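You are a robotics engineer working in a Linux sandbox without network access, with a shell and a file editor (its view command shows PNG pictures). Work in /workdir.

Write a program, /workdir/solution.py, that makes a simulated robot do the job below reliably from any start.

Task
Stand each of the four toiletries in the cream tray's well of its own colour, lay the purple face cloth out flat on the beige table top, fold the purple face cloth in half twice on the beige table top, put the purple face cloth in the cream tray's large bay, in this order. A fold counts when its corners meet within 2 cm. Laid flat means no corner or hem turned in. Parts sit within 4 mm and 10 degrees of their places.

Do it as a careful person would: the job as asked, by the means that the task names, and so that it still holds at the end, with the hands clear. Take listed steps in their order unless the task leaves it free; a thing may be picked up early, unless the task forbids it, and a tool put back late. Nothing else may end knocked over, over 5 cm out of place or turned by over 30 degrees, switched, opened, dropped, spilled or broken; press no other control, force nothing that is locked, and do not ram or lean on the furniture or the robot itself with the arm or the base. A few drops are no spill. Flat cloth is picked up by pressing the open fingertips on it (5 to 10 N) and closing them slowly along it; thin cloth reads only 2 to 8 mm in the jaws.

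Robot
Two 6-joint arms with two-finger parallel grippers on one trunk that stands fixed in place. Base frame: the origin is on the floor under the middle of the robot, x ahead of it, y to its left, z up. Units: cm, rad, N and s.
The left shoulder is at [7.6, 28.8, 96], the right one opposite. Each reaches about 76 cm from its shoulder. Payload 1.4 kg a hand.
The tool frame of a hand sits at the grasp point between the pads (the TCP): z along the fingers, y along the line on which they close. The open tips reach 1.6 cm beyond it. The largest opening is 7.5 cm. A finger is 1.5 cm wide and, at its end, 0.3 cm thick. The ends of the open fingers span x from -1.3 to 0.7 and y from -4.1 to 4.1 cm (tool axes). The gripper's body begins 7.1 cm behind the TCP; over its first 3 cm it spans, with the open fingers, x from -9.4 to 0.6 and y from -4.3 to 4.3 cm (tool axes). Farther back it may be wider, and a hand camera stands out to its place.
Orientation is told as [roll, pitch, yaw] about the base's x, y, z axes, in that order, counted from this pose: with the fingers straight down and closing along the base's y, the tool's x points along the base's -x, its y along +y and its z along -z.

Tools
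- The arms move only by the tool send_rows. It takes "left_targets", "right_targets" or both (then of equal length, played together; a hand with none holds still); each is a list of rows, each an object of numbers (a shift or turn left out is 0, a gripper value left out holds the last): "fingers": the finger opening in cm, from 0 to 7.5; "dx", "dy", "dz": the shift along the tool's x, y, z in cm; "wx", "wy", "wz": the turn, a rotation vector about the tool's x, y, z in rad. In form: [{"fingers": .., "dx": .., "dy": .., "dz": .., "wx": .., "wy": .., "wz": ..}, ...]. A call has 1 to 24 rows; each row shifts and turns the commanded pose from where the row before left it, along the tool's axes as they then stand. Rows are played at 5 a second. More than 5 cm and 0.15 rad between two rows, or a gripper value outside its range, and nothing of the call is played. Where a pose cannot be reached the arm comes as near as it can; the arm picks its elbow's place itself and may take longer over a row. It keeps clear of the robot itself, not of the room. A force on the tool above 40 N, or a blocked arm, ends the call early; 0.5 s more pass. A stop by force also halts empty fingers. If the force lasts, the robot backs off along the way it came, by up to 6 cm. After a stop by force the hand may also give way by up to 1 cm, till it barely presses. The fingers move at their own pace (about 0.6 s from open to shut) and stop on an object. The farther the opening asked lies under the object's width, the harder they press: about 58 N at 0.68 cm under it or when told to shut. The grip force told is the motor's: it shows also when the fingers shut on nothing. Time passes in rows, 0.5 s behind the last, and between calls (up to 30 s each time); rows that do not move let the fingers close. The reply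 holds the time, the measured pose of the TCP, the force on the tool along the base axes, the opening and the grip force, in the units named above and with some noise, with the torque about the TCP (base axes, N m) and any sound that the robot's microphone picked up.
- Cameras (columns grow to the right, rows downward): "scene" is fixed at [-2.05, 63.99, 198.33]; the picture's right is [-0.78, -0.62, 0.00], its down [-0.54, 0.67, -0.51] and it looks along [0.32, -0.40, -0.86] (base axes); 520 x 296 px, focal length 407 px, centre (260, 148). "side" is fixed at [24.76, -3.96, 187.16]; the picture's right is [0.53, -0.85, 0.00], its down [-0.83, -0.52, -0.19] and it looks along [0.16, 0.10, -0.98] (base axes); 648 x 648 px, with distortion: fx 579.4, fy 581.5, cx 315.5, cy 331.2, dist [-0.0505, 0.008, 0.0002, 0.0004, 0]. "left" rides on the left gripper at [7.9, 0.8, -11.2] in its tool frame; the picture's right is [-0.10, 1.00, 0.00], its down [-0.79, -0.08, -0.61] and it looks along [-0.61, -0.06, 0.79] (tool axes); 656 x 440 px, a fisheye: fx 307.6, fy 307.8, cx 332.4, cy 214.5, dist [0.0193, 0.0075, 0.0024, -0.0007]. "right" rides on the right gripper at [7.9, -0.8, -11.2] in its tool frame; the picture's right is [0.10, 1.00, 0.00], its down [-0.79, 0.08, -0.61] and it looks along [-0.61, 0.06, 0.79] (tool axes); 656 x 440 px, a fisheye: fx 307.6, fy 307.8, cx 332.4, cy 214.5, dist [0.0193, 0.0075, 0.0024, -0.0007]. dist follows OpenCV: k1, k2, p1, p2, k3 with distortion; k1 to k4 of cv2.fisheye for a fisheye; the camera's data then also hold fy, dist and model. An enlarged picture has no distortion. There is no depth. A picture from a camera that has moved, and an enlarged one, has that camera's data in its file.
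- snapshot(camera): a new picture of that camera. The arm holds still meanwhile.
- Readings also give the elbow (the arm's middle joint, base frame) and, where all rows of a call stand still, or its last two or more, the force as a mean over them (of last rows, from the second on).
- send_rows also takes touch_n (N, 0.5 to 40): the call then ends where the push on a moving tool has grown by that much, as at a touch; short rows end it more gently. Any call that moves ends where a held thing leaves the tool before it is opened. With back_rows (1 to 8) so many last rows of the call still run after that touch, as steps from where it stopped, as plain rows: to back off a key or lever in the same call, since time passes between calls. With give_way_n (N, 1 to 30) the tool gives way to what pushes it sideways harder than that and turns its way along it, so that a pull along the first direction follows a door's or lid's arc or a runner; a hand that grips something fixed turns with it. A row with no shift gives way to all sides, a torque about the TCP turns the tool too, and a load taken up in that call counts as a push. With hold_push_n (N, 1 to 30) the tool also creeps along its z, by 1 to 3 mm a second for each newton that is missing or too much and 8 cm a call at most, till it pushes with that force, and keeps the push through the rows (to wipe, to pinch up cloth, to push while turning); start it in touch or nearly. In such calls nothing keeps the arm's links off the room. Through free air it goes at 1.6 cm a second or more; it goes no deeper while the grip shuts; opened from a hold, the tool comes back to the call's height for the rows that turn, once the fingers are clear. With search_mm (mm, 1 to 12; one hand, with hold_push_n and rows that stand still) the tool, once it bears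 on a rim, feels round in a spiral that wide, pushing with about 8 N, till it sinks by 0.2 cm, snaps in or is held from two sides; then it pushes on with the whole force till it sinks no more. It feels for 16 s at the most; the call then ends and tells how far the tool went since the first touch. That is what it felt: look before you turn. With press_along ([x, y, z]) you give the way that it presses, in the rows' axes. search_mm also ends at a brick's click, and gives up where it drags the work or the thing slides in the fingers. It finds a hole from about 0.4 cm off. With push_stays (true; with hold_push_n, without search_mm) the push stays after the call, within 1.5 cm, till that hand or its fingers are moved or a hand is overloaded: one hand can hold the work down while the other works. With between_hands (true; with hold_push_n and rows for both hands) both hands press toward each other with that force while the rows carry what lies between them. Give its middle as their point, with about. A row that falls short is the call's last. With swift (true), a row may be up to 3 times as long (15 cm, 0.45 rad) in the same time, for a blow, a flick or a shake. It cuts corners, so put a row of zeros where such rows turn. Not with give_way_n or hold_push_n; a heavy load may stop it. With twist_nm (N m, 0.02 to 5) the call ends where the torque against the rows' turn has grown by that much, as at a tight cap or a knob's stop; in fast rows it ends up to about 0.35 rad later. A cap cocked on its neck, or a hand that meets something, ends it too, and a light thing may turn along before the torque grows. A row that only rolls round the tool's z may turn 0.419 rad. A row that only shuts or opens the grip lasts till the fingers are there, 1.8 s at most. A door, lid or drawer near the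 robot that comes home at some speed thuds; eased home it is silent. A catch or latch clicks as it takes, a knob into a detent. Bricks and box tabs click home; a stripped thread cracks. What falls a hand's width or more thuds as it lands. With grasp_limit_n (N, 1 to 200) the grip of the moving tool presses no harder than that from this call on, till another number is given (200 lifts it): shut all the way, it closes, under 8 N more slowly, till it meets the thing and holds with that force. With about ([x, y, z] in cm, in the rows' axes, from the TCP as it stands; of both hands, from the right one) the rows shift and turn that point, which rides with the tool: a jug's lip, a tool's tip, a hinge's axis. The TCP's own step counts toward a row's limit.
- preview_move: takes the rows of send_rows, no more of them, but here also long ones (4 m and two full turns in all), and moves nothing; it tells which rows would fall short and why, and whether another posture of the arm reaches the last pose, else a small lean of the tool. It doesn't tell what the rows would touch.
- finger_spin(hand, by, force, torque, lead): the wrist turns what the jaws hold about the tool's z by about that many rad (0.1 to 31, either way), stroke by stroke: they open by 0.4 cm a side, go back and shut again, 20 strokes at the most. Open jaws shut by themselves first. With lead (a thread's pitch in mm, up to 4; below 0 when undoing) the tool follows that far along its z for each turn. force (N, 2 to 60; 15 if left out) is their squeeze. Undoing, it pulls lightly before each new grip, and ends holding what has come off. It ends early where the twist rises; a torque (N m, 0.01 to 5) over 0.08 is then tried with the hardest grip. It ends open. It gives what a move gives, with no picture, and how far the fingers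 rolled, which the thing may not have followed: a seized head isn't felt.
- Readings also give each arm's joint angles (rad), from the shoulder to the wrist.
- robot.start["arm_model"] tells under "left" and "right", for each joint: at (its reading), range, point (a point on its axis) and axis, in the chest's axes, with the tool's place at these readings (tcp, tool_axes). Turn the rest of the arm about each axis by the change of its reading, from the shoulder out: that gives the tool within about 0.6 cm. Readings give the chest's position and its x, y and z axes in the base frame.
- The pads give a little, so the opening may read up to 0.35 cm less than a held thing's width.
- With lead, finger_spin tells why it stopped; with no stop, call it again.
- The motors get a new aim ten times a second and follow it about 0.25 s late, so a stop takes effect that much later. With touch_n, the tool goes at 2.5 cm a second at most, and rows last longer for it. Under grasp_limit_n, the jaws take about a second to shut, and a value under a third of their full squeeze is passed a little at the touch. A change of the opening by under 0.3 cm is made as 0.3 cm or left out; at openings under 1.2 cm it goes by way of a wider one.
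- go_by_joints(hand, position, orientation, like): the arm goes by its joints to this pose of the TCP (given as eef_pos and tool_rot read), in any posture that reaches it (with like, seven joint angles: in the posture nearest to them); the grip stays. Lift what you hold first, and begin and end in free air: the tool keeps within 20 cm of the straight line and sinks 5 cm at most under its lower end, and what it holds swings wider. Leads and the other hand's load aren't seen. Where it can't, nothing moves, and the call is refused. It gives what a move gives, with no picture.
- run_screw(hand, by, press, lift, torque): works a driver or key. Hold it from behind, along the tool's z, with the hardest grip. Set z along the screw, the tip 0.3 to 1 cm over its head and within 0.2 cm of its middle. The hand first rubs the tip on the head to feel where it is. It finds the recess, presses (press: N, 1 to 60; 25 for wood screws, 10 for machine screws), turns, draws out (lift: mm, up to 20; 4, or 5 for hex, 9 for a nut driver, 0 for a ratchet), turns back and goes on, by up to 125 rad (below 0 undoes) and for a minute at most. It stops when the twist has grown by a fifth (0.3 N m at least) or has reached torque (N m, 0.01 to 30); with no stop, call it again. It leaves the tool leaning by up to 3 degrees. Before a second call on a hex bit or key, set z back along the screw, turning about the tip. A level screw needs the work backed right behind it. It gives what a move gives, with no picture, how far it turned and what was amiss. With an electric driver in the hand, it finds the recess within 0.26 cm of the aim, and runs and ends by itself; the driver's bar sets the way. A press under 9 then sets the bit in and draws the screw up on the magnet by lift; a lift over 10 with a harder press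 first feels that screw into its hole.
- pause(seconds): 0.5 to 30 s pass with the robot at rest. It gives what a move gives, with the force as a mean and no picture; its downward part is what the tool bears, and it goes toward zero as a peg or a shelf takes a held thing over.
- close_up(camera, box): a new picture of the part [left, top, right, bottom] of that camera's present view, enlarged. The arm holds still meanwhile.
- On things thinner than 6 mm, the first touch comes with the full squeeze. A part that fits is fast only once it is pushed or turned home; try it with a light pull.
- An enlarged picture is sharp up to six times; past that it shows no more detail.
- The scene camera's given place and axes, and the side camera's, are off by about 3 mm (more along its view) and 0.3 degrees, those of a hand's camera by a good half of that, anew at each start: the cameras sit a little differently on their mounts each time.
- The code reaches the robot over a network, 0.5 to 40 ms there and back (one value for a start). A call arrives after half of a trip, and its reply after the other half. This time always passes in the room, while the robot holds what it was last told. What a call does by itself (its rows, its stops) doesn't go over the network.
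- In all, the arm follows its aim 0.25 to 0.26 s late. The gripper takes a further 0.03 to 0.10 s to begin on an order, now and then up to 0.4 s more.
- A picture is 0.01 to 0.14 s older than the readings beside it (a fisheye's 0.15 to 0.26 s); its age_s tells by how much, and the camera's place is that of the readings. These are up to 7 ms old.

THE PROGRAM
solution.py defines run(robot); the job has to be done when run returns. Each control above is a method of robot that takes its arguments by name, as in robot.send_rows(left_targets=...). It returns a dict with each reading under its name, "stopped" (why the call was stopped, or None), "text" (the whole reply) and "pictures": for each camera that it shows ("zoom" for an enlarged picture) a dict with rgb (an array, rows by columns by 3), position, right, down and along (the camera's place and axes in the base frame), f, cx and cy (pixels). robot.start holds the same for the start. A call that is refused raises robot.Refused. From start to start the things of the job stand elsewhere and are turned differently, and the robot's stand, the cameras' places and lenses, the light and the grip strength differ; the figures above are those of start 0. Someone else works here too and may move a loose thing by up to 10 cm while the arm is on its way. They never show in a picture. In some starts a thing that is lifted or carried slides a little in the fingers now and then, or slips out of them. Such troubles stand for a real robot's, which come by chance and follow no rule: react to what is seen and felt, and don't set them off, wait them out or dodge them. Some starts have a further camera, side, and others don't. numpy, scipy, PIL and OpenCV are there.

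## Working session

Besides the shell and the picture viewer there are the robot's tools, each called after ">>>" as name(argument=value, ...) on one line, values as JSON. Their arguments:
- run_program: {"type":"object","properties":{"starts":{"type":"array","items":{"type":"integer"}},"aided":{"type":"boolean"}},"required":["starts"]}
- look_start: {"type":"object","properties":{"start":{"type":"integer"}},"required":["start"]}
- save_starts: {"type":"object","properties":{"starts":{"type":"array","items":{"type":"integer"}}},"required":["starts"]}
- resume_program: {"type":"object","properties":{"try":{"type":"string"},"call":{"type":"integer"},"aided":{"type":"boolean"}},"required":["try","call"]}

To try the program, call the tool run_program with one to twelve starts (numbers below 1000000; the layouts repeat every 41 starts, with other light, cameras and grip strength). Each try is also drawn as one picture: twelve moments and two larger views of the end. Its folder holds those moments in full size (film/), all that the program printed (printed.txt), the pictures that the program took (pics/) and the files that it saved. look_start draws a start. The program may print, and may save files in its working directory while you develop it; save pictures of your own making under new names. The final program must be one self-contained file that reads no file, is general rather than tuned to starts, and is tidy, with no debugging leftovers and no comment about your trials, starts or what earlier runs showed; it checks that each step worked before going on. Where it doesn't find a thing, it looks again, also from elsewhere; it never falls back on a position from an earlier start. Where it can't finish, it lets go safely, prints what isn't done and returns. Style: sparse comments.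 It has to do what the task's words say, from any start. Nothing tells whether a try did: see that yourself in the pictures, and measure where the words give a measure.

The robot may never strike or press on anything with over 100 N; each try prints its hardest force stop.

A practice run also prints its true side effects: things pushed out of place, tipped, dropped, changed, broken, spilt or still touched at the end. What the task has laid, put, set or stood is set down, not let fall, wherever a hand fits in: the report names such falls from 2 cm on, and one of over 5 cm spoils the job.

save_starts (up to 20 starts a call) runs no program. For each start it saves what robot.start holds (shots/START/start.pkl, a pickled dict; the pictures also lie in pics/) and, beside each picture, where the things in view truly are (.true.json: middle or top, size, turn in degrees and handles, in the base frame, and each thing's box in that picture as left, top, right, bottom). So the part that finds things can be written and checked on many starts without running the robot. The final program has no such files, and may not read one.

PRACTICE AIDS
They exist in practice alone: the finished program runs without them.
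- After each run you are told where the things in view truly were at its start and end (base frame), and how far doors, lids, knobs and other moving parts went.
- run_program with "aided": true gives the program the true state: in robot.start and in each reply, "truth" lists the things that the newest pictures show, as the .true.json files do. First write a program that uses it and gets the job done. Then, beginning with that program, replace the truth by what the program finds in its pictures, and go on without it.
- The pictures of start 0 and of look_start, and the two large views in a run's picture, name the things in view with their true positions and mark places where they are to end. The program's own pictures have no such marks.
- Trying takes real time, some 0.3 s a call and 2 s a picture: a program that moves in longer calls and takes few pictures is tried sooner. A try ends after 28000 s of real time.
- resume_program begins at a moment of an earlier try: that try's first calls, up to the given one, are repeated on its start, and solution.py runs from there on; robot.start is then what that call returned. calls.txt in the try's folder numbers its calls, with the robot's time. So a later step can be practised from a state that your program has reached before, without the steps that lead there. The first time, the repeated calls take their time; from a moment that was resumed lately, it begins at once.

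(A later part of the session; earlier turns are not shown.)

```bash
cd /workdir && ls src old && wc -l src/*.py && cat mk.sh && cat src/k_fold.py
```

```text
old:
base.py
exp1.py
exp2.py
exp3.py
exp4.py
exp5.py
exp6.py
exp7.py
exp8.py
exp9.py
expc.py
geo.py
motion0.py
src_ctx10
src_ctx11_under
src_ctx4
src_ctx6
src_ctx8
src_ctx9

src:
a_geo.py
b_view.py
c_world.py
d_find.py
e_arm.py
f_bot.py
g_toiletries.py
h_outline.py
i_hands.py
j_cloth.py
k_fold.py
l_job.py
x_trace.py
y_bottles.py
y_flat.py
y_fold.py
y_full.py
y_lab.py
   165 src/a_geo.py
   146 src/b_view.py
   370 src/c_world.py
   125 src/d_find.py
   181 src/e_arm.py
   169 src/f_bot.py
   336 src/g_toiletries.py
   119 src/h_outline.py
   269 src/i_hands.py
   128 src/j_cloth.py
   176 src/k_fold.py
   173 src/l_job.py
   216 src/x_trace.py
    24 src/y_bottles.py
    39 src/y_flat.py
   124 src/y_fold.py
    17 src/y_full.py
    15 src/y_lab.py
  2792 total
#!/bin/bash
cd /workdir; cat src/[a-w]_*.py src/x_trace.py "$@" > solution.py; python3 -m py_compile solution.py && wc -l solution.py


def near_and_far(corners):
    """A rectangle's corners as [[near left, near right], [far left, far right]]."""
    pairs = corners[np.argsort(corners[:, 0])].reshape(2, 2, 2)
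    return np.array([pair[np.argsort(-pair[:, 1])] for pair in pairs])


def hem_frame(ends):
    """The pose at the middle of a hem that looks across it, given its left and its right end."""
    return np.r_[(ends[0] + ends[1]) / 2, bearing(ends[0] - ends[1]) - np.pi / 2]


class Folder:
    """Folds the flat cloth toward the robot, then sideways, and carries it to the bay."""
    # layers: the radius of the fold, its distance from the lower hem when the hems meet, the fingertips' last height
    FOLDS = {1: (1.0, 14.0, 76.4), 2: (1.9, 15.1, 76.8)}
    DROP = {1: 1.2, 2: 0}
    GRIP, BEFORE, NEARER = 7.2, 6.0, 0.7
    INSET, GATHER, LOW, SLIP, WIDE, LEAN = 2.3, 2.6, 75.6, 2.0, 4.5, 0.1
    UNDER = [(-5.5, 104.5), (-1.5, 100), (5.5, 93.5), (12, 88), (9, 86), (4, 82)]
    # The second fold shortens the outer layer, so the first lays the upper corners askew by half as much: (ahead, to the left).
    SKEW = np.array([[-1.4, -1.2], [1.0, -1.2]])
    LIFT = [(0.5, 78), (2, 83), (4, 90)]
    LAY = [(7, 89.4), (6, 84.4), (3, 80), (1, 77.4), (0, 76.2)]

    def __init__(self, hands):
        self.hands, self.bot, self.world = hands, hands.bot, hands.world

    def arc(self, starts, ends, stops, rest=1):
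        """Carries pinched cloth, {arm: (xy, yaw)}, along an arch given as (share of the way, height)."""
        self.hands.carry({arm: [self.hands.carrying(arm, lifted(xy + t * (ends[arm] - xy), z), yaw) for t, z in stops]
                          for arm, (xy, yaw) in starts.items()}, rest=rest)

    def lay_over(self, ends, corners, way, layers, extra=None):
        """Carries the held hem over to `ends` in an arch, and comes again till the fold lies midway.
        `corners` gives each hand a corner of the lower hem and the way along that hem."""
        radius, goal, low = self.FOLDS[layers]
        starts = {arm: (arm.tip[:2], facing(arm.pose[1])) for arm in ends}
        arch = [(0.05, 77.2), (0.2, 81.5), (0.4, 85), (0.58, 86), (0.78, 84.5), (0.92, 81.5), (1, low + 2.5)]
        for attempt in range(4):
            self.arc(starts, ends, arch, rest=2)
            lengths = {arm: lower_length(self.bot.look(arm), *corners[arm][:1], way, corners[arm][1], radius) for arm in ends}
            excess = {arm: 0.0 if length is None else length - goal - (extra[arm] if extra else 0) for arm, length in lengths.items()}
            trace('lower', self.bot, lengths, {arm: (arm.tip[:2] - corners[arm][0]) @ way for arm in ends})
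            if max(map(abs, excess.values())) < 0.4 or attempt == 3:
                break
            ends = {arm: end - np.clip(1.5 * excess[arm], -3, 3) * way for arm, end in ends.items()}
            arch = [(0.85, 82), (0.6, 85), (0.4, 85), (0.58, 86), (0.78, 84.5)] * int(min(excess.values()) < -0.4) + arch[-2:]
        self.arc(starts, ends, [(1, low + self.DROP[layers])])

    def first_fold_grips(self, outline):
        """The near corners and {arm: tool axes that close across their hem}; None if the cloth lies unhandily."""
        hands, near, axes = self.hands, near_and_far(outline.box()[0])[0], {}
        pin, opening, rolls, _ = hands.SCOOPS[1]
        for arm, (xy, inward) in self.hem_spots(near).items():
            options = hands.edge_axes(arm, [(xy + (pin - opening / 2) * inward, inward)], opening, rolls[0])
            options = [R for _, R in options if math.sin(facing(R)) * arm.kin.base[1] < 0]
            if not options:
                return None
            axes[arm] = tool(facing(options[0]), max(math.acos(min(-options[0][2, 2], 1)), self.LEAN))
        return near, axes

    def hem_spots(self, ends):
        frame = hem_frame(ends)
        return {arm: (xy - outward * self.INSET * left_of(toward(frame[2])), toward(frame[2])) for arm, xy, outward in zip(self.bot.arms, ends, (1, -1))}

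    def first_fold(self, near, axes, hem, side):
        """Lifts the cloth by its near hem, trails its far half onto the table with the hem at the pose `hem`,
        and lays the held half back over it."""
        bot, hands = self.bot, self.hands
        views = hands.over_hems({arm: (*spot, axes[arm]) for arm, spot in self.hem_spots(near).items()}, 1)
        corners = {arm: corner_near(views[arm], xy, 3.0) for arm, xy in zip(bot.arms, near)}
        if None in corners.values():
            raise Trouble('the cloth has shifted')
        near = np.array([corner.at for corner in corners.values()])
        start, spots = hem_frame(near), self.hem_spots(near)
        hands.close_under({arm: (*spot, axes[arm]) for arm, spot in spots.items()}, 1)
        holds = {arm: within(start, xy) + [self.GATHER, 0] for arm, (xy, _) in spots.items()}
        trace('held', bot, corners, holds)

        def through(*stops):
            return {arm: [hands.carrying(arm, lifted(placed(pose, hold + [s, 0]), z), pose[2] + facing(axes[arm]) - start[2]) for pose, s, z in stops]
                    for arm, hold in holds.items()}

        hands.carry(through((start, 0, 78), (start, 2, 90), ((start + hem) / 2, 0, 99), (hem, *self.UNDER[0])), 3.0, 1)
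        hands.carry(through(*((hem, *stop) for stop in self.UNDER[1:])), rest=2)
        for _ in range(2):
            expected = placed(hem, [[0, CLOTH_SIDE / 2], [0, -CLOTH_SIDE / 2]])
            lower = [corner_near(bot.look(arm), xy, 6.0) for arm, xy in zip(bot.arms, expected)]
            trace('lower corners', bot, lower, expected)
            if None not in lower:
                hem = hem_frame([corner.at for corner in lower])
                break
            hands.carry(through((hem, self.UNDER[-1][0] - 2.5, self.UNDER[-1][1])), rest=2)
        else:
            raise Trouble('the lower half did not come to lie straight')
        lower = np.array([corner.at for corner in lower])
        top = hem_frame(lower + placed(hem, self.SKEW if side == 0 else self.SKEW[::-1] * [1, -1]) - hem[:2])
        hands.carry(through((top, 1, 80), (top, 0, 78.5)), 1.5, 1)
        hands.carry(through((top, 0, self.LOW)), 1.5, 1)
        trace('placed', bot, {arm: placed(top, hold) for arm, hold in holds.items()})
        trace('glance', bot)
        hands.slip_out(bot.arms, -self.SLIP * toward(top[2]), self.WIDE)
        return lower

    def second_fold_plans(self, corners, side):
        """(cost, arm, place on the hem to lift, way to the other hem, that hem's corners, tool axes), the best first."""
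        hands, plans = self.hands, []
        start, end = near_and_far(corners).transpose(1, 0, 2)[[side, 1 - side]]
        pin, opening, rolls, _ = hands.SCOOPS[2]
        edge, way = start[0] + self.GRIP * unit(start[1] - start[0]), unit((end - start).sum(0))
        for arm in self.bot.arms:
            for cost, R in hands.edge_axes(arm, [(edge + (pin - opening / 2) * way, way)], opening, rolls[0]):
                last = hands.reaching(arm, lifted(end.mean(0) - 3 * way, 76.8), facing(R))
                if last and math.cos(facing(R)) > 0 and arm.room(*last, 6.0) > 0.2:
                    plans.append((cost + math.acos(min(-last[1][2, 2], 1)), arm, edge, way, end, R))
        stowing = self.stow_plans(np.r_[end, ((start + end) / 2)[::-1]], end[0]) if plans else []
        return sorted([(cost + (0.5 * stowing[0][0] if stowing else 3), *rest) for cost, *rest in plans], key=lambda plan: plan[0])

    def second_fold(self, plan):
        bot, hands = self.bot, self.hands
        _, arm, edge, way, end, R = plan
        bot.make_way(arm, edge, end[0])
        hands.scoop(arm, edge, way, R, 2)
        along = unit(end[1] - end[0])
        self.lay_over({arm: end[0] + (self.GRIP - self.NEARER) * along - self.BEFORE * way}, {arm: (end[0], along)}, -way, 2)
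        hands.slip_out([arm], 3 * way, 6.0)
        return end[:1]

    def stow_plans(self, corners, open_corner):
        """(cost, arm, place on an open hem, inward, tool axes, the same for the bay with the hand's roll there), the best first."""
        hands, kit, plans = self.hands, self.world.pose('kit'), []
        pin, opening, rolls, _ = hands.SCOOPS[4]
        k, centre, bay = norm(corners - open_corner).argmin(), corners.mean(0), placed(kit, [BAY_X, 0])
        arms = [arm for arm in self.bot.arms if norm(bay - arm.kin.base) < 62]
        for arm, j, side in itertools.product(arms, (k - 1, (k + 1) % 4), (1, -1)):
            along = unit(corners[j] - corners[k])
            edge = corners[k] + 6.5 * along
            inward = left_of(along) * np.sign(left_of(along) @ (centre - edge))
            stops = [(pin - opening / 2, z, rolls[0], opening) for z in (75.5, 81)] + [(pin + s, z, rolls[1], 1) for s, z in self.LIFT]
            taking = hands.leans(arm, edge, inward, side, stops)
            for quarter, roll in itertools.product((1, -1), rad([30, 20, 10])) if np.isfinite(taking).any() else ():
                body = toward(kit[2] + quarter * np.pi / 2)
                end = bay - 1.3 * body - (centre - edge) @ left_of(inward) * left_of(body)
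                laying = hands.leans(arm, end, body, side, [(s, z, roll, 3) for s, z in self.LAY[::2] + [(-6, 76.6), (-6, 81)]])
                cost = taking[:, None] + laying + np.abs(LEANS[:, None] - LEANS) + 3 * (rolls[1] - roll) + 0.5 * (abs(inward[0]) < 0.7)
                if np.isfinite(cost.min()):
                    R, bay_R = (tool(bearing(way) + side * np.pi / 2, LEANS[i]) for way, i in zip((inward, body), divmod(cost.argmin(), len(LEANS))))
                    plans.append((cost.min(), arm, edge, inward, R, end, body, rolled(bay_R, body, roll)))
        return sorted(plans, key=lambda plan: plan[0])

    def stow(self, plan):
        """Carries the stack by an open hem, lays it out along the bay and strokes that hem flat."""
        bot, hands, kit = self.bot, self.hands, self.world.pose('kit')
        _, arm, edge, inward, R, end, body, bay_R = plan

        def along(xy, way, axes, stops):
            return [by_tip(lifted(xy + s * way, z), axes) for s, z in stops]

        bot.make_way(arm, edge, end)
        hands.scoop(arm, edge, inward, R, 4)
        lift = along(arm.tip[:2], inward, rolled(R, inward, hands.SCOOPS[4][2][1]), self.LIFT)
        up, down = (arm.column(arm.kin.inverse(*pose)[0], np.array([95, 98, 101])) for pose in (lift[-1], *along(end, body, bay_R, self.LAY[:1])))
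        over = np.linspace(up[-1], down[-1], 12)
        hands.carry({arm: lift + list(zip(*arm.kin.forward(np.r_[up[:-1], over])[:2]))}, 3.0, 2)
        bot.look(arm)
        moved = self.world.pose('kit')
        shift, turned = placed(moved, within(kit, end)) - end, wrap(moved[2] - kit[2])
        end, body, bay_R = end + shift, toward(bearing(body) + turned), turn(turned * UP) @ bay_R
        down = [(p + lifted(shift, 0), axes) for p, axes in zip(*arm.kin.forward(down[::-1])[:2])]
        hands.carry({arm: down + along(end, body, bay_R, self.LAY)}, 2.0, 1)
        trace('laid', bot, {arm: end})
        bot.play({arm: along(end, body, bay_R, [(-1, 76.3)])}, fingers=3.0, rest=2)
        bot.play({arm: along(end, body, bay_R, [(-3.5, 76.5), (-6, 76.7)])}, step=1.5)
        bot.rise({arm: arm.pose[0][2] + 7}, step=2.5)
```

```bash
cd /workdir && cat old/src_ctx10/k_fold.py
```

```text
def near_and_far(corners):
    """A rectangle's corners as [[near left, near right], [far left, far right]]."""
    pairs = corners[np.argsort(corners[:, 0])].reshape(2, 2, 2)
    return np.array([pair[np.argsort(-pair[:, 1])] for pair in pairs])


class Folder:
    """Folds the flat cloth toward the robot, then sideways, and carries it to the bay."""
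    # layers: the radius of the fold, its distance from the lower hem when the hems meet, the fingertips' last height
    FOLDS = {1: (1.0, 14.0, 76.4), 2: (1.9, 15.1, 76.8)}
    DROP = {1: 1.2, 2: 0}
    GRIP, BEFORE, NEARER = 7.2, 6.0, 0.7
    INSET, WIDE, OFFSET = 2.3, 3.5, (0, 0)
    HANG = [(-18, 89.5), (-12.5, 84.5), (-7, 79.7), (-2, 76.7), (0, 76.0)]
    LIFT = [(0.5, 78), (2, 83), (4, 90)]
    LAY = [(7, 89.4), (6, 84.4), (3, 80), (1, 77.4), (0, 76.2)]

    def __init__(self, hands):
        self.hands, self.bot, self.world = hands, hands.bot, hands.world

    def arc(self, starts, ends, stops, rest=1):
        """Carries pinched cloth, {arm: (xy, yaw)}, along an arch given as (share of the way, height)."""
        self.hands.carry({arm: [self.hands.carrying(arm, lifted(xy + t * (ends[arm] - xy), z), yaw) for t, z in stops]
                          for arm, (xy, yaw) in starts.items()}, rest=rest)

    def lay_over(self, ends, corners, way, layers, extra=None):
        """Carries the held hem over to `ends` in an arch, and comes again till the fold lies midway.
        `corners` gives each hand a corner of the lower hem and the way along that hem."""
        radius, goal, low = self.FOLDS[layers]
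        starts = {arm: (arm.tip[:2], facing(arm.pose[1])) for arm in ends}
        arch = [(0.05, 77.2), (0.2, 81.5), (0.4, 85), (0.58, 86), (0.78, 84.5), (0.92, 81.5), (1, low + 2.5)]
        for attempt in range(4):
            self.arc(starts, ends, arch, rest=2)
            lengths = {arm: lower_length(self.bot.look(arm), *corners[arm][:1], way, corners[arm][1], radius) for arm in ends}
            excess = {arm: 0.0 if length is None else length - goal - (extra[arm] if extra else 0) for arm, length in lengths.items()}
            trace('lower', self.bot, lengths, {arm: (arm.tip[:2] - corners[arm][0]) @ way for arm in ends})
            if max(map(abs, excess.values())) < 0.4 or attempt == 3:
                break
            ends = {arm: end - np.clip(1.5 * excess[arm], -3, 3) * way for arm, end in ends.items()}
            arch = [(0.85, 82), (0.6, 85), (0.4, 85), (0.58, 86), (0.78, 84.5)] * int(min(excess.values()) < -0.4) + arch[-2:]
        self.arc(starts, ends, [(1, low + self.DROP[layers])])

    def first_fold_plan(self, outline, place):
        """({arm: (place to pinch, tool axes)}, the way across the fold, the fold's last pose); None if the cloth lies unhandily."""
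        hands, (near, far) = self.hands, near_and_far(outline.box()[0])
        middles = (near + far) / 2
        ahead, half = -left_of(unit(middles[0] - middles[1])), norm(middles[0] - middles[1]) / 2 - self.INSET
        for x in (45.5, 44.0, 42.5):
            end, options = np.array([x, place[1], 0.0]), []
            for arm, outward, offset in zip(self.bot.arms, (1, -1), self.OFFSET):
                xy = middles.mean(0) + outward * half * left_of(ahead) + offset * ahead
                options.append([])
                for side in (1, -1):
                    cost = hands.leans(arm, xy, ahead, side, [(0, 74.5, 0, self.WIDE), (0, 81, 0, self.WIDE)])
                    cost += hands.leans(arm, placed(end, [0, outward * half]), toward(end[2]), side, [(s, z, 0, self.WIDE) for s, z in self.HANG[::2]])
                    options[-1] += [(c, xy, tool(bearing(ahead) + side * np.pi / 2, lean)) for c, lean in zip(cost, LEANS) if np.isfinite(c)]
            for pair in sorted(itertools.product(*options), key=lambda pair: pair[0][0] + pair[1][0]):
                spots = {arm: option[1:] for arm, option in zip(self.bot.arms, pair)}
                if hands.apart({arm: by_tip(lifted(xy, 75), R) for arm, (xy, R) in spots.items()}) > 4.0:
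                    return spots, ahead, end
        return None

    def first_fold(self, spots, ahead, end):
        """Lifts the cloth by the middles of two hems, so that it hangs double, and lays it down so."""
        bot, hands = self.bot, self.hands
        hands.hover(spots)
        trace('mid', bot, spots, ahead)
        if hands.close_on(spots, self.WIDE):
            raise Trouble('the fingers catch no cloth')
        trace('mid', bot, spots, ahead)
        start = np.r_[(bot.left.tip + bot.right.tip)[:2] / 2, bearing(bot.left.tip - bot.right.tip) - np.pi / 2]
        half = norm(bot.left.tip - bot.right.tip) / 2 + 0.2

        def through(stops):
            return {arm: [by_tip(lifted(placed(pose, [s, outward * half]), z), turn((pose[2] - start[2]) * UP) @ spots[arm][1])
                          for pose, s, z in stops] for arm, outward in zip(bot.arms, (1, -1))}

        hands.carry(through([(start, 0, 78), (start, 0, 89.5), (end, *self.HANG[0])]), rest=3)
        trace('film', bot, end)
        hands.carry(through([(end, *stop) for stop in self.HANG[1:]]), 2.0, rest=1)
        trace('film', bot, end)
        bot.grip(bot.arms, 5.0)
        bot.rise({arm: arm.pose[0][2] + 7 for arm in bot.arms}, step=2.5)
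        return placed(end, [[-14, 14.7], [-14, -14.7]])

    def second_fold_plans(self, corners, side):
        """(cost, arm, place on the hem to lift, way to the other hem, that hem's corners, tool axes), the best first."""
        hands, plans = self.hands, []
        start, end = near_and_far(corners).transpose(1, 0, 2)[[side, 1 - side]]
        pin, opening, rolls, _ = hands.SCOOPS[2]
        edge, way = start[0] + self.GRIP * unit(start[1] - start[0]), unit((end - start).sum(0))
        for arm in self.bot.arms:
            for cost, R in hands.edge_axes(arm, [(edge + (pin - opening / 2) * way, way)], opening, rolls[0]):
                last = hands.reaching(arm, lifted(end.mean(0) - 3 * way, 76.8), facing(R))
                if last and math.cos(facing(R)) > 0 and arm.room(*last, 6.0) > 0.2:
                    plans.append((cost + math.acos(min(-last[1][2, 2], 1)), arm, edge, way, end, R))
        stowing = self.stow_plans(np.r_[end, ((start + end) / 2)[::-1]], end[0]) if plans else []
        return sorted([(cost + (0.5 * stowing[0][0] if stowing else 3), *rest) for cost, *rest in plans], key=lambda plan: plan[0])

    def second_fold(self, plan):
        bot, hands = self.bot, self.hands
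        _, arm, edge, way, end, R = plan
        bot.make_way(arm, edge, end[0])
        hands.scoop(arm, edge, way, R, 2)
        along = unit(end[1] - end[0])
        self.lay_over({arm: end[0] + (self.GRIP - self.NEARER) * along - self.BEFORE * way}, {arm: (end[0], along)}, -way, 2)
        hands.slip_out(arm, 3 * way, 6.0)
        return end[:1]

    def stow_plans(self, corners, open_corner):
        """(cost, arm, place on an open hem, inward, tool axes, the same for the bay with the hand's roll there), the best first."""
        hands, kit, plans = self.hands, self.world.pose('kit'), []
        pin, opening, rolls, _ = hands.SCOOPS[4]
        k, centre, bay = norm(corners - open_corner).argmin(), corners.mean(0), placed(kit, [BAY_X, 0])
        arms = [arm for arm in self.bot.arms if norm(bay - arm.kin.base) < 62]
        for arm, j, side in itertools.product(arms, (k - 1, (k + 1) % 4), (1, -1)):
            along = unit(corners[j] - corners[k])
            edge = corners[k] + 6.5 * along
            inward = left_of(along) * np.sign(left_of(along) @ (centre - edge))
            stops = [(pin - opening / 2, z, rolls[0], opening) for z in (75.5, 81)] + [(pin + s, z, rolls[1], 1) for s, z in self.LIFT]
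            taking = hands.leans(arm, edge, inward, side, stops)
            for quarter, roll in itertools.product((1, -1), rad([30, 20, 10])) if np.isfinite(taking).any() else ():
                body = toward(kit[2] + quarter * np.pi / 2)
                end = bay - 1.3 * body - (centre - edge) @ left_of(inward) * left_of(body)
                laying = hands.leans(arm, end, body, side, [(s, z, roll, 3) for s, z in self.LAY[::2] + [(-6, 76.6), (-6, 81)]])
                cost = taking[:, None] + laying + np.abs(LEANS[:, None] - LEANS) + 3 * (rolls[1] - roll) + 0.5 * (abs(inward[0]) < 0.7)
                if np.isfinite(cost.min()):
                    R, bay_R = (tool(bearing(way) + side * np.pi / 2, LEANS[i]) for way, i in zip((inward, body), divmod(cost.argmin(), len(LEANS))))
                    plans.append((cost.min(), arm, edge, inward, R, end, body, rolled(bay_R, body, roll)))
        return sorted(plans, key=lambda plan: plan[0])

    def stow(self, plan):
        """Carries the stack by an open hem, lays it out along the bay and strokes that hem flat."""
        bot, hands, kit = self.bot, self.hands, self.world.pose('kit')
        _, arm, edge, inward, R, end, body, bay_R = plan

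        def along(xy, way, axes, stops):
            return [by_tip(lifted(xy + s * way, z), axes) for s, z in stops]

        bot.make_way(arm, edge, end)
        hands.scoop(arm, edge, inward, R, 4)
        lift = along(arm.tip[:2], inward, rolled(R, inward, hands.SCOOPS[4][2][1]), self.LIFT)
        up, down = (arm.column(arm.kin.inverse(*pose)[0], np.array([95, 98, 101])) for pose in (lift[-1], *along(end, body, bay_R, self.LAY[:1])))
        over = np.linspace(up[-1], down[-1], 12)
        hands.carry({arm: lift + list(zip(*arm.kin.forward(np.r_[up[:-1], over])[:2]))}, 3.0, 2)
        bot.look(arm)
        moved = self.world.pose('kit')
        shift, turned = placed(moved, within(kit, end)) - end, wrap(moved[2] - kit[2])
        end, body, bay_R = end + shift, toward(bearing(body) + turned), turn(turned * UP) @ bay_R
        down = [(p + lifted(shift, 0), axes) for p, axes in zip(*arm.kin.forward(down[::-1])[:2])]
        hands.carry({arm: down + along(end, body, bay_R, self.LAY)}, 2.0, 1)
        trace('laid', bot, {arm: end})
        bot.play({arm: along(end, body, bay_R, [(-1, 76.3)])}, fingers=3.0, rest=2)
        bot.play({arm: along(end, body, bay_R, [(-3.5, 76.5), (-6, 76.7)])}, step=1.5)
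        bot.rise({arm: arm.pose[0][2] + 7}, step=2.5)
```

```bash
cd /workdir && cat src/i_hands.py src/l_job.py
```

```text
LEANS = rad(np.arange(0, 41, 5))


def aimed(heading, lean, yaw):
    """Fingers leaning toward `heading`, and turned about themselves to face `yaw`."""
    return tool(heading, lean) @ turn(np.asarray(heading - yaw)[..., None] * UP)


def rolled(R, inward, roll):
    """Tool axes tipped so that the fingers point `inward` by this angle."""
    return turn(-roll * lifted(left_of(inward), 0)) @ R


def yielding(arm, xy, depth):
    """How far the soft arm slides outward when it is aimed `depth` under the table top."""
    return 0.022 * depth * (norm(xy - arm.kin.base) - 20) * unit(xy - arm.kin.base)


class ClothHands:
    """Looks at the cloth, pinches it, carries it and lets it go."""
    OPEN, EMPTY = 3.5, 0.135
    # layers: how far in they are pinned, the opening, the hand's roll before and after, the least reading of a full hold
    SCOOPS = {1: (2.0, 4.0, rad([5, 12]), 0.135), 2: (3.0, 5.0, rad([8, 14]), 0.35), 4: (3.8, 6.0, rad([20, 30]), 0.7)}

    def __init__(self, bot):
        self.bot, self.world = bot, bot.world
        self.touched = {}

    def viewpoint(self, arm, centre, aside):
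        """(cost, pose) from which this hand's camera takes in the cloth about `centre`."""
        side = np.sign(arm.kin.base[1])
        back, shift, yaw, lean = (a.ravel() for a in np.meshgrid([22, 18, 27, 33], np.array([0, 6, 13, -6]), rad([0, 20, 40, -15]), rad([20, 30])))
        yaw = -side * (yaw + 0.012 * aside)
        R = tool(yaw, lean)
        eye = centre + np.c_[-back, side * (aside + shift)]
        p = lifted(eye, 101.0) - (R @ CAMERA) * [1, 1, 0]
        cost = np.abs(back - 22 - 25 * (lean - 0.35)) / 10 + np.abs(shift) / 10 + np.abs(yaw - bearing(centre - eye) * 0.4) + lean
        cost[(arm.room(p, R, self.OPEN, elbow=0.7) < 2) | (norm(p[:, :2] - arm.kin.base) < 17)] = np.inf
        return cost.min(), (p[cost.argmin()], R[cost.argmin()])

    def observe(self, centre, z):
        """The cloth's whole outline at the height z, looked for about `centre`; None if it is not there."""
        bot, views, target = self.bot, [], centre
        for aside in (17, 22, 13):
            options = {arm: self.viewpoint(arm, target, aside) for arm in bot.arms}
            if max(cost for cost, _ in options.values()) > 2.2:
                arm = min(bot.arms, key=lambda a: norm(target - a.kin.base))
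                options = {arm: self.viewpoint(arm, target, 14 - aside)}
                if not np.isfinite(options[arm][0]):
                    options[arm] = 0, bot.lookout(arm, target, ahead=aside)
                bot.make_way(arm, options[arm][1][0])
            bot.go({arm: pose for arm, (_, pose) in options.items()}, fingers=7.5, rest=2)
            views += [bot.look(arm) for arm in options]
            outline = Outline(views, centre, z=z)
            if not outline.found:
                return None
            trace('outline', bot, outline)
            if outline.seen.mean() > 0.93:
                break
            centre = outline.centre
            target = (centre + outline.ring[~outline.seen].mean(0)) / 2
        return outline

    def pinch_axes(self, arm, xy, yaw=None):
        """(cost, tool axes) for a pinch at `xy` with both fingertips level, facing `yaw` or the reverse if possible."""
        heading = arm.heading(xy)
        wanted = heading if yaw is None else heading + wrap(yaw - heading, np.pi)
        yaws, leans = (a.ravel() for a in np.meshgrid(wanted + rad([0, -12, 12, -25, 25, -45, 45, -70, 70]), LEANS))
        R = tool(yaws, leans)
        gap = np.min([arm.room(*by_tip(lifted(xy, z), R), self.OPEN, elbow=elbow) for z, elbow in ((74.5, 1.0), (81, 0.8))], 0)
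        cost = np.where(gap > 0.1, np.abs(yaws - wanted) + leans + 0.5 / (np.clip(gap, 0.1, 1.5) + 0.3) - 0.28, np.inf)
        return cost.min(), R[cost.argmin()]

    def edge_axes(self, arm, spots, opening, roll=0.0, ignore=()):
        """(cost, level tool axes at the first spot) for each of the two ways to close across an edge
        that passes through the spots, [(xy, inward), ...]."""
        turns, leans = np.meshgrid([np.pi / 2, -np.pi / 2], LEANS)
        gap, low = 9.0, 74.5 + opening / 2 * math.sin(roll)
        for xy, inward in spots:
            R = rolled(tool(bearing(inward) + turns, leans), inward, roll)
            for z, elbow in ((low, 1.0), (81, 0.8)):
                gap = np.minimum(gap, arm.room(*by_tip(lifted(xy, z), R), opening, ignore, elbow))
        yaws = bearing(spots[0][1]) + turns
        cost = np.where(gap > 0.1, leans + 0.25 * np.abs(wrap(yaws - arm.heading(spots[0][0]))) + 0.5 / (np.clip(gap, 0.1, 1.5) + 0.3), np.inf)
        return [(cost[k, j], tool(yaws[k, j], leans[k, j])) for j, k in enumerate(cost.argmin(0)) if np.isfinite(cost[k, j])]

    def leans(self, arm, xy, inward, side, stops):
        """What each of the LEANS costs a hand that closes across a hem and passes the stops, (way inward, height, roll, opening)."""
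        yaw, gap = bearing(inward) + side * np.pi / 2, np.full(len(LEANS), 9.0)
        for s, z, roll, opening in stops:
            if gap.max() > 0.1:
                pose = by_tip(lifted(xy + s * inward, z), rolled(tool(yaw, LEANS), inward, roll))
                gap = np.minimum(gap, arm.room(*pose, opening, elbow=1.0 if z < 80 else 0.8))
        return np.where(gap > 0.1, LEANS + 0.15 * abs(wrap(yaw - arm.heading(xy))) + 0.5 / (np.clip(gap, 0.1, 1.5) + 0.3), np.inf)

    def peek_pose(self, arm, corner, outward, slant=0.55):
        """(cost, pose) from which the hand's camera sees a corner closely and from outside, `slant` off the vertical."""
        swing, away, lean, z = (a.ravel() for a in np.meshgrid(rad([0, -15, 15, -30, 30, -45, 45, -70, 70]), [3, 0, 6, -2.3], rad([0, 12, 24]), [81.0, 84, 88]))
        yaw = bearing(-outward) + swing
        p, R = by_tip(lifted(corner - away[:, None] * toward(yaw), z), tool(yaw, lean))
        eye = p + R @ CAMERA - lifted(corner, TABLE_Z + 1)
        cost = np.abs(swing) + 2 * np.abs(np.arctan2(norm(eye[:, :2]), eye[:, 2]) - slant) + (z - 81) / 15 + 0.3 * lean
        cost[arm.room(p, R, 7.5, flying=True) < 1] = np.inf
        return cost.min(), (p[cost.argmin()], R[cost.argmin()])

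    def peek(self, corners):
        """Enlarged views of corners, [(xy, outward), ...]."""
        bot, views = self.bot, []
        choices = [min(((*self.peek_pose(arm, *corner), arm) for arm in bot.arms), key=lambda choice: choice[0]) for corner in corners]
        if not all(np.isfinite(cost) for cost, _, _ in choices):
            raise Trouble('a corner cannot be looked at')
        together = len({arm for _, _, arm in choices}) == 2
        if together:
            bot.go({arm: pose for _, pose, arm in choices}, fingers=7.5, rest=2)
        for (xy, outward), (_, pose, arm) in zip(corners, choices):
            if not together:
                bot.make_way(arm, xy)
                bot.go({arm: pose}, fingers=7.5, rest=2)
            views.append(bot.enlarge(arm, lifted(xy - 2 * outward, TABLE_Z + 1), 6.0))
            trace('peek', bot, views[-1], xy, outward)
        return views

    def apart(self, poses):
        """The clearance between the two hands at these poses."""
        (a, ra), (b, rb) = (arm.balls(arm.kin.inverse(p, R)[0], self.OPEN) for arm, (p, R) in poses.items())
        return (norm(a[:, None] - b) - ra[:, None] - rb).min()

    def hover(self, spots, opening=7.5):
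        """Takes the hands over their spots, {arm: (xy, tool axes)}, and gives their views."""
        bot = self.bot
        goals = {arm: by_tip(lifted(xy, 81.0), R) for arm, (xy, R) in spots.items()}
        if len(goals) == 1:
            bot.make_way(*goals.keys(), *(g[0] for g in goals.values()))
        if any(arm.room(*pose, opening) < 0.5 for arm, pose in goals.items()):
            opening = self.OPEN
        bot.go(goals, fingers=opening, rest=2)
        return {arm: bot.look(arm) for arm in goals}

    def close_on(self, spots, opening=OPEN, lightly=0.0):
        """Presses the open fingertips on the cloth and shuts them. Gives the hands that caught nothing."""
        bot = self.bot
        depths = {arm: min(1.7, 1.7 * (norm(xy - arm.kin.base) / 45) ** 2 - lightly) if lightly else 1.7 for arm, (xy, _) in spots.items()}
        bot.play({arm: [by_tip(lifted(xy, 77.0), R)] for arm, (xy, R) in spots.items()}, step=2.5, fingers=opening, rest=1)
        self.touched.update({arm: (xy + arm.tip[:2]) / 2 for arm, (xy, _) in spots.items()})
        bot.play({arm: [by_tip(lifted(xy, 75.2), R), by_tip(lifted(xy, 74.3), R), by_tip(lifted(xy - yielding(arm, xy, depths[arm]), TABLE_Z - depths[arm]), R)]
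                  for arm, (xy, R) in spots.items()}, step=1.5, rest=1, press=True)
        bot.grip(spots, 0.0)
        trace('pinch', bot, spots)
        return [arm for arm in spots if arm.opening < self.EMPTY]

    def pinch(self, corners, inset=2.0, lightly=0.0):
        """Pinches the cloth at its corners, {arm: (corner, tool axes)}. Gives the corners as they were last seen."""
        bot, todo, corners = self.bot, list(corners), dict(corners)
        for attempt in range(4):
            spots = {arm: (corners[arm][0].at + inset * corners[arm][0].inward, corners[arm][1]) for arm in todo}
            if attempt:
                bot.grip(todo, self.OPEN)
                bot.rise({arm: arm.pose[0][2] + 6.5 for arm in todo})
                for arm, (xy, R) in spots.items():
                    spots[arm] = xy, self.along_weave(arm, corners[arm][0], xy, R)
                    bot.play({arm: [by_tip(lifted(xy, 81.0), spots[arm][1])]}, fingers=7.5, rest=2)
            views = {arm: bot.look(arm) for arm in todo} if attempt else self.hover(spots)
            for arm, view in views.items():
                old, R = corners[arm][0], spots[arm][1]
                close = Outline([view], old.at, 16)
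                corner = close.nearest(old.at, 3.0) if close.found else None
                trace('close', bot, arm, close, old, corner)
                if corner is None and not (close.found and norm(close.ring - old.at).min() < 1.5):
                    raise Trouble('the cloth has shifted')
                corners[arm] = corner or old, R
                spots[arm] = corners[arm][0].at + (inset + 0.3 * attempt) * corners[arm][0].inward, R
            todo = self.close_on(spots, lightly=lightly * (attempt < 2))
            if not todo:
                return {arm: corner for arm, (corner, _) in corners.items()}
        raise Trouble('the fingers catch no cloth')

    def along_weave(self, arm, corner, xy, R):
        """Other axes than R that close along an edge of the corner, as the cloth pleats best that way; R if there are none."""
        other = self.bot.other(arm)
        for edge in sorted(corner.edges, key=lambda edge: abs(abs(wrap(bearing(edge) - facing(R), np.pi)) - 1.0)):
            cost, axes = self.pinch_axes(arm, xy, bearing(edge))
            if np.isfinite(cost) and self.apart({arm: by_tip(lifted(xy, 76), axes), other: other.pose}) > 3:
                return axes
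        return R

    def over_hems(self, hems, layers):
        """Takes the hands over their places on a hem, {arm: (xy, inward, level tool axes)}, and gives their views."""
        pin, opening, rolls, _ = self.SCOOPS[layers]
        return self.hover({arm: (xy + (pin - opening / 2) * inward, rolled(R, inward, rolls[0])) for arm, (xy, inward, R) in hems.items()})

    def close_under(self, hems, layers):
        """Takes hold of all layers at a hem: one finger pins them while the other comes in along the table top."""
        bot, depth = self.bot, 1.5
        pin, opening, rolls, least = self.SCOOPS[layers]

        def through(share, *heights):
            roll, width, ways = rolls[0] + share * (rolls[1] - rolls[0]), opening * (1 - share), {}
            for arm, (edge, inward, R) in hems.items():
                xy = edge + (pin - width / 2) * inward
                ways[arm] = [by_tip(lifted(xy - yielding(arm, xy, max(TABLE_Z - z, 0)), z + max(width, 1) / 2 * math.sin(roll)), rolled(R, inward, roll))
                             for z in heights]
            return ways

        bot.play(through(0, 78.2), step=2.5, fingers=opening, rest=1)
        bot.play(through(0, 75.4, 74.4, TABLE_Z - depth), step=1.5, rest=1, press=True)
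        for share, rest in ((0.5, 1), (1.0, 2)):
            bot.play(through(share, TABLE_Z - depth), step=2.5, fingers=opening * (1 - share), rest=rest, press=True)
        trace('scoop', bot, hems)
        if min(arm.opening for arm in hems) < least:
            raise Trouble('the fingers did not get all layers')

    def scoop(self, arm, edge, inward, R, layers):
        shift = hem_shift(self.over_hems({arm: (edge, inward, R)}, layers)[arm], edge, inward)
        if shift is None:
            raise Trouble('the cloth has shifted')
        self.close_under({arm: (edge + shift * inward, inward, R)}, layers)

    def reaching(self, arm, tip, yaw):
        """The pose with the fingertips at `tip`, facing `yaw`, that leans the least; None if there is none."""
        heading, leans = arm.heading(tip), np.arange(0, 1.0, 0.03)
        p, R = by_tip(tip, aimed(heading, leans, heading + np.clip(wrap(yaw - heading), -1.85, 1.85)))
        q, margin = arm.kin.inverse(p, R)
        good = (margin > 0.16) & (q[:, 2] > (0.95 if tip[2] < 80 else 0.8))
        return (p[good.argmax()], R[good.argmax()]) if good.any() else None

    def carrying(self, arm, tip, yaw):
        pose = self.reaching(arm, np.asarray(tip, float), yaw)
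        if pose is None:
            raise Trouble(f'the {arm.name} hand does not reach that far')
        return pose

    def carry(self, ways, step=2.5, rest=0):
        """Moves hands that hold cloth through their poses, {arm: [pose, ...]}."""
        for _ in range(4):
            if self.bot.play(ways, step=step, rest=rest, press=True) or any(arm.opening < self.EMPTY for arm in ways):
                break
            if self.bot.forced:
                raise Trouble(f'stopped with the cloth: {self.bot.stopped}')
            done = min(np.argmin([norm(p - arm.pose[0]) for p, _ in way]) for arm, way in ways.items())
            ways = {arm: way[min(done + ('short' in self.bot.stopped), len(way) - 1):] for arm, way in ways.items()}
        if any(arm.opening < self.EMPTY for arm in ways):
            raise Trouble('the cloth has left the fingers')

    def release(self, arms):
        self.bot.grip(arms, self.OPEN)
        self.bot.rise({arm: arm.pose[0][2] + 7 for arm in arms}, step=2.5)

    def slip_out(self, arms, way, opening):
        """Lets go of a scooped hem, drawing the lower finger from under it."""
        self.bot.play({arm: [(arm.pose[0] + lifted(way, 0), arm.pose[1])] for arm in arms}, fingers=opening, rest=2)
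        self.bot.rise({arm: arm.pose[0][2] + 7 for arm in arms}, step=2.5)

    def let_go(self):
        """Lays down whatever a failed step has left in the fingers."""
        arms = [arm for arm in self.bot.arms if arm.opening < 2.0]
        holding = [arm for arm in arms if arm.opening >= self.EMPTY and arm.tip[2] > 79]
        ways = {}
        for arm in holding:
            for z in (76.0, 80.0, 88.0):
                pose = self.reaching(arm, lifted([max(arm.tip[0] - 0.4 * (arm.tip[2] - z), 31), arm.tip[1]], z), facing(arm.pose[1]))
                if pose and arm.room(*pose, self.OPEN) > 0.3:
                    ways[arm] = [pose]
                    break
        if ways:
            self.bot.play(ways, step=2.5)
        if arms:
            self.release(arms)


class RedTray:
    """Slides the emptied red tray out of the cloth's way, and back."""

    def __init__(self, hands):
        self.hands, self.bot, self.world = hands, hands.bot, hands.world
        self.home, self.slides = None, 0

    def make_room(self, outline):
        """Slides the tray toward the table's edge or along it, if the cloth's place gains by that; tells whether it did."""
        world = self.world
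        if 'red' not in world.known or self.slides > 5:
            return False
        pose = world.pose('red')
        self.home = pose if self.home is None else self.home
        score, square = best_place(self.bot, pose)[0], pose[2] - wrap(pose[2], np.pi / 2)
        limit = min(world.pose('table')[1] - TABLE_SIZE[1] / 2 + 4.8, pose[1])
        goals = [[pose[0], y, square] for y in np.linspace(pose[1], limit, 6)[1:]] + [[x, pose[1], square] for x in (64, 67)]
        gains = [(best_place(self.bot, goal)[0] - score - 0.015 * norm(goal - pose), goal) for goal in np.array(goals)
                 if all(box_distance(within(at, outline.ring), RED_HALF).min() > 0 for at in np.linspace(pose, goal, 8)[1:]) and self.grips(goal)]
        gain, goal = max(gains, key=lambda g: g[0], default=(0, None))
        if gain > 0.45:
            self.slides += 1
            self.slide(goal)
        return gain > 0.45

    def put_back(self):
        """True once the tray is seen where it stood."""
        if self.home is None:
            return True
        self.bot.watch({self.bot.right: self.world.pose('red')[:2]})
        pose = self.world.pose('red')
        if norm(pose[:2] - self.home[:2]) < 2.0 and abs(wrap(pose[2] - self.home[2], np.pi / 2)) < 0.2:
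            return True
        self.slide(self.home)
        return False

    def grips(self, goal):
        """(cost, place on the rim, tool axes) for each grip that can slide the tray to `goal`."""
        world, options = self.world, []
        for outward in circle(4):
            rim = outward * (RED_HALF - 0.25)
            spots = [(placed(at, rim), at[:2] - placed(at, outward)) for at in (world.pose('red'), goal)]
            if min(world.on_table(xy) for xy, _ in spots) > 3:
                options += [(cost + 0.5 * spots[0][1][1], rim, R) for cost, R in self.hands.edge_axes(self.bot.right, spots, 3.0, ignore=['red'])]
        return options

    def slide(self, goal):
        bot, hands, world, arm = self.bot, self.hands, self.world, self.bot.right
        pose = world.pose('red')
        goal = np.r_[goal[:2], pose[2] + wrap(goal[2] - pose[2], np.pi / 2)]
        _, rim, R = min(self.grips(goal), key=lambda option: option[0], default=[None] * 3)
        if rim is None:
            raise Trouble('the red tray cannot be gripped')
        view = hands.hover({arm: (placed(pose, rim), R)})[arm]
        seen = world.pose('red')
        if norm(seen[:2] - pose[:2]) > 2 or abs(seen[2] - pose[2]) > 0.2:
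            raise Trouble('the red tray has moved')
        xy = placed(seen, rim)
        bot.play({arm: [by_tip(lifted(xy, z), R) for z in (77.5, 75.5, 74.5)]}, step=2.0, fingers=3.0, rest=1)
        bot.grip([arm], 0.0)
        trace('rim', bot, arm.opening, arm.tip, xy, view.confirms)
        if not 0.1 < arm.opening < 1.2:
            raise Trouble('the fingers missed the red tray')
        grip, z = within(seen, arm.tip), arm.tip[2] + 0.15
        way = [by_tip(lifted(placed(at, grip), z), turn((at[2] - seen[2]) * UP) @ R) for at in np.linspace(seen, goal, 6)[1:]]
        bot.play({arm: way}, step=1.5, rest=2)
        world.put('red', goal)
        hands.release([arm])
        bot.look(arm)


class Cloth:
    """Takes the cloth from flat over the two folds into the bay, and starts over where a look shows a step has failed."""

    def __init__(self, bot, centre):
        self.bot, self.world, self.hands = bot, bot.world, ClothHands(bot)
        self.flattener, self.folder, self.tray = Flattener(self.hands), Folder(self.hands), RedTray(self.hands)
        self.centre = centre
        self.folds, self.side, self.open_corners = 0, 0, np.zeros((0, 2))

    def look(self):
        z = TABLE_Z + 0.3
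        outline = None if self.centre is None else self.hands.observe(self.centre, z)
        views = self.bot.scan()
        while outline is None:
            view = next(views, None)
            if view is None:
                raise Hopeless('the cloth is not found')
            glimpse = Outline([view], view.origin, 60)
            if glimpse.found:
                outline = self.hands.observe(glimpse.centre, z)
        self.centre = outline.centre
        return outline

    @staticmethod
    def folds_shown(outline):
        """How often the cloth is folded in half, if its outline is a clean rectangle of such a size; else None."""
        corners, gaps = outline.box()
        lengths = np.sort(norm(corners - np.roll(corners, 1, 0)))
        whole, half = np.abs(lengths - CLOTH_SIDE) < 1.5, np.abs(lengths - CLOTH_SIDE / 2 - 0.9) < 2.2
        trace('shape', None, lengths, gaps, outline.area / CLOTH_SIDE ** 2)
        if whole.all() and gaps.max() < 0.9 and outline.area > 0.95 * CLOTH_SIDE ** 2:
            return 0
        if half[:2].all() and whole[2:].all() and gaps.max() < 2.0:
            return 1
        return 2 if half.all() and gaps.max() < 2.4 else None

    def in_bay(self, outline):
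        local = within(self.world.pose('kit'), outline.centre) - [BAY_X, 0]
        return abs(local[0]) < 5 and abs(local[1]) < 10

    def inspect(self, outline):
        corners = outline.box()[0]
        spots = []
        for xy in self.open_corners:
            k = norm(corners - xy).argmin()
            spots.append((corners[k], unit(unit(corners[k] - corners[k - 1]) + unit(corners[k] - corners[k - 3]))))
        self.hands.peek(spots)
        return True

    def step(self):
        """Does the next thing; True once the cloth lies folded in the bay."""
        self.hands.let_go()
        outline = self.look()
        shown, corners = self.folds_shown(outline), outline.box()[0]
        trace('stage', self.bot, self.folds, shown, self.side)
        if self.folds == 2 and self.in_bay(outline):
            return self.inspect(outline)
        if shown == 0:
            plan = self.folder.first_fold_plan(outline)
            if plan:
                self.folds, self.side = 1, plan[1]
                self.open_corners = self.folder.first_fold(outline, *plan)
                self.centre = (outline.centre + self.open_corners.mean(0)) / 2
                return False
        if shown == 1 and self.folds and self.inspect(outline):
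            plans = self.folder.second_fold_plans(corners, self.side)
            if plans:
                self.open_corners, self.folds = self.folder.second_fold(plans[0]), 2
                self.centre = (outline.centre + plans[0][4].mean(0)) / 2
                return False
        if shown == 2 and self.folds == 2 and self.inspect(outline):
            plans = self.folder.stow_plans(corners, self.open_corners[0])
            if plans:
                self.folder.stow(plans[0])
                _, _, edge, inward, _, end, body, _ = plans[0]
                self.open_corners = placed(np.r_[end - 6.5 * body, bearing(body)], within(np.r_[edge, bearing(inward)], self.open_corners))
                self.centre = placed(self.world.pose('kit'), [BAY_X, 0])
                return False
        if self.tray.make_room(outline):
            return False
        layered = self.folds if outline.area < (1.2, 0.65, 0.42)[self.folds] * CLOTH_SIDE ** 2 else 0
        if self.folds:
            self.flattener.own_corners, self.folds = self.open_corners, 0
        place = best_place(self.bot, self.world.pose('red') if 'red' in self.world.known else None)[1]
        self.centre = self.flattener.advance(outline, place, layered)
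        return False


def persist(step, tries):
    """Repeats a step till it reports its work done."""
    for _ in range(tries):
        try:
            if step():
                return True
        except (Trouble, ValueError, IndexError, np.linalg.LinAlgError) as trouble:
            trace('trouble', None, trouble)
        except Hopeless as reason:
            print(reason)
            break
    return False
```

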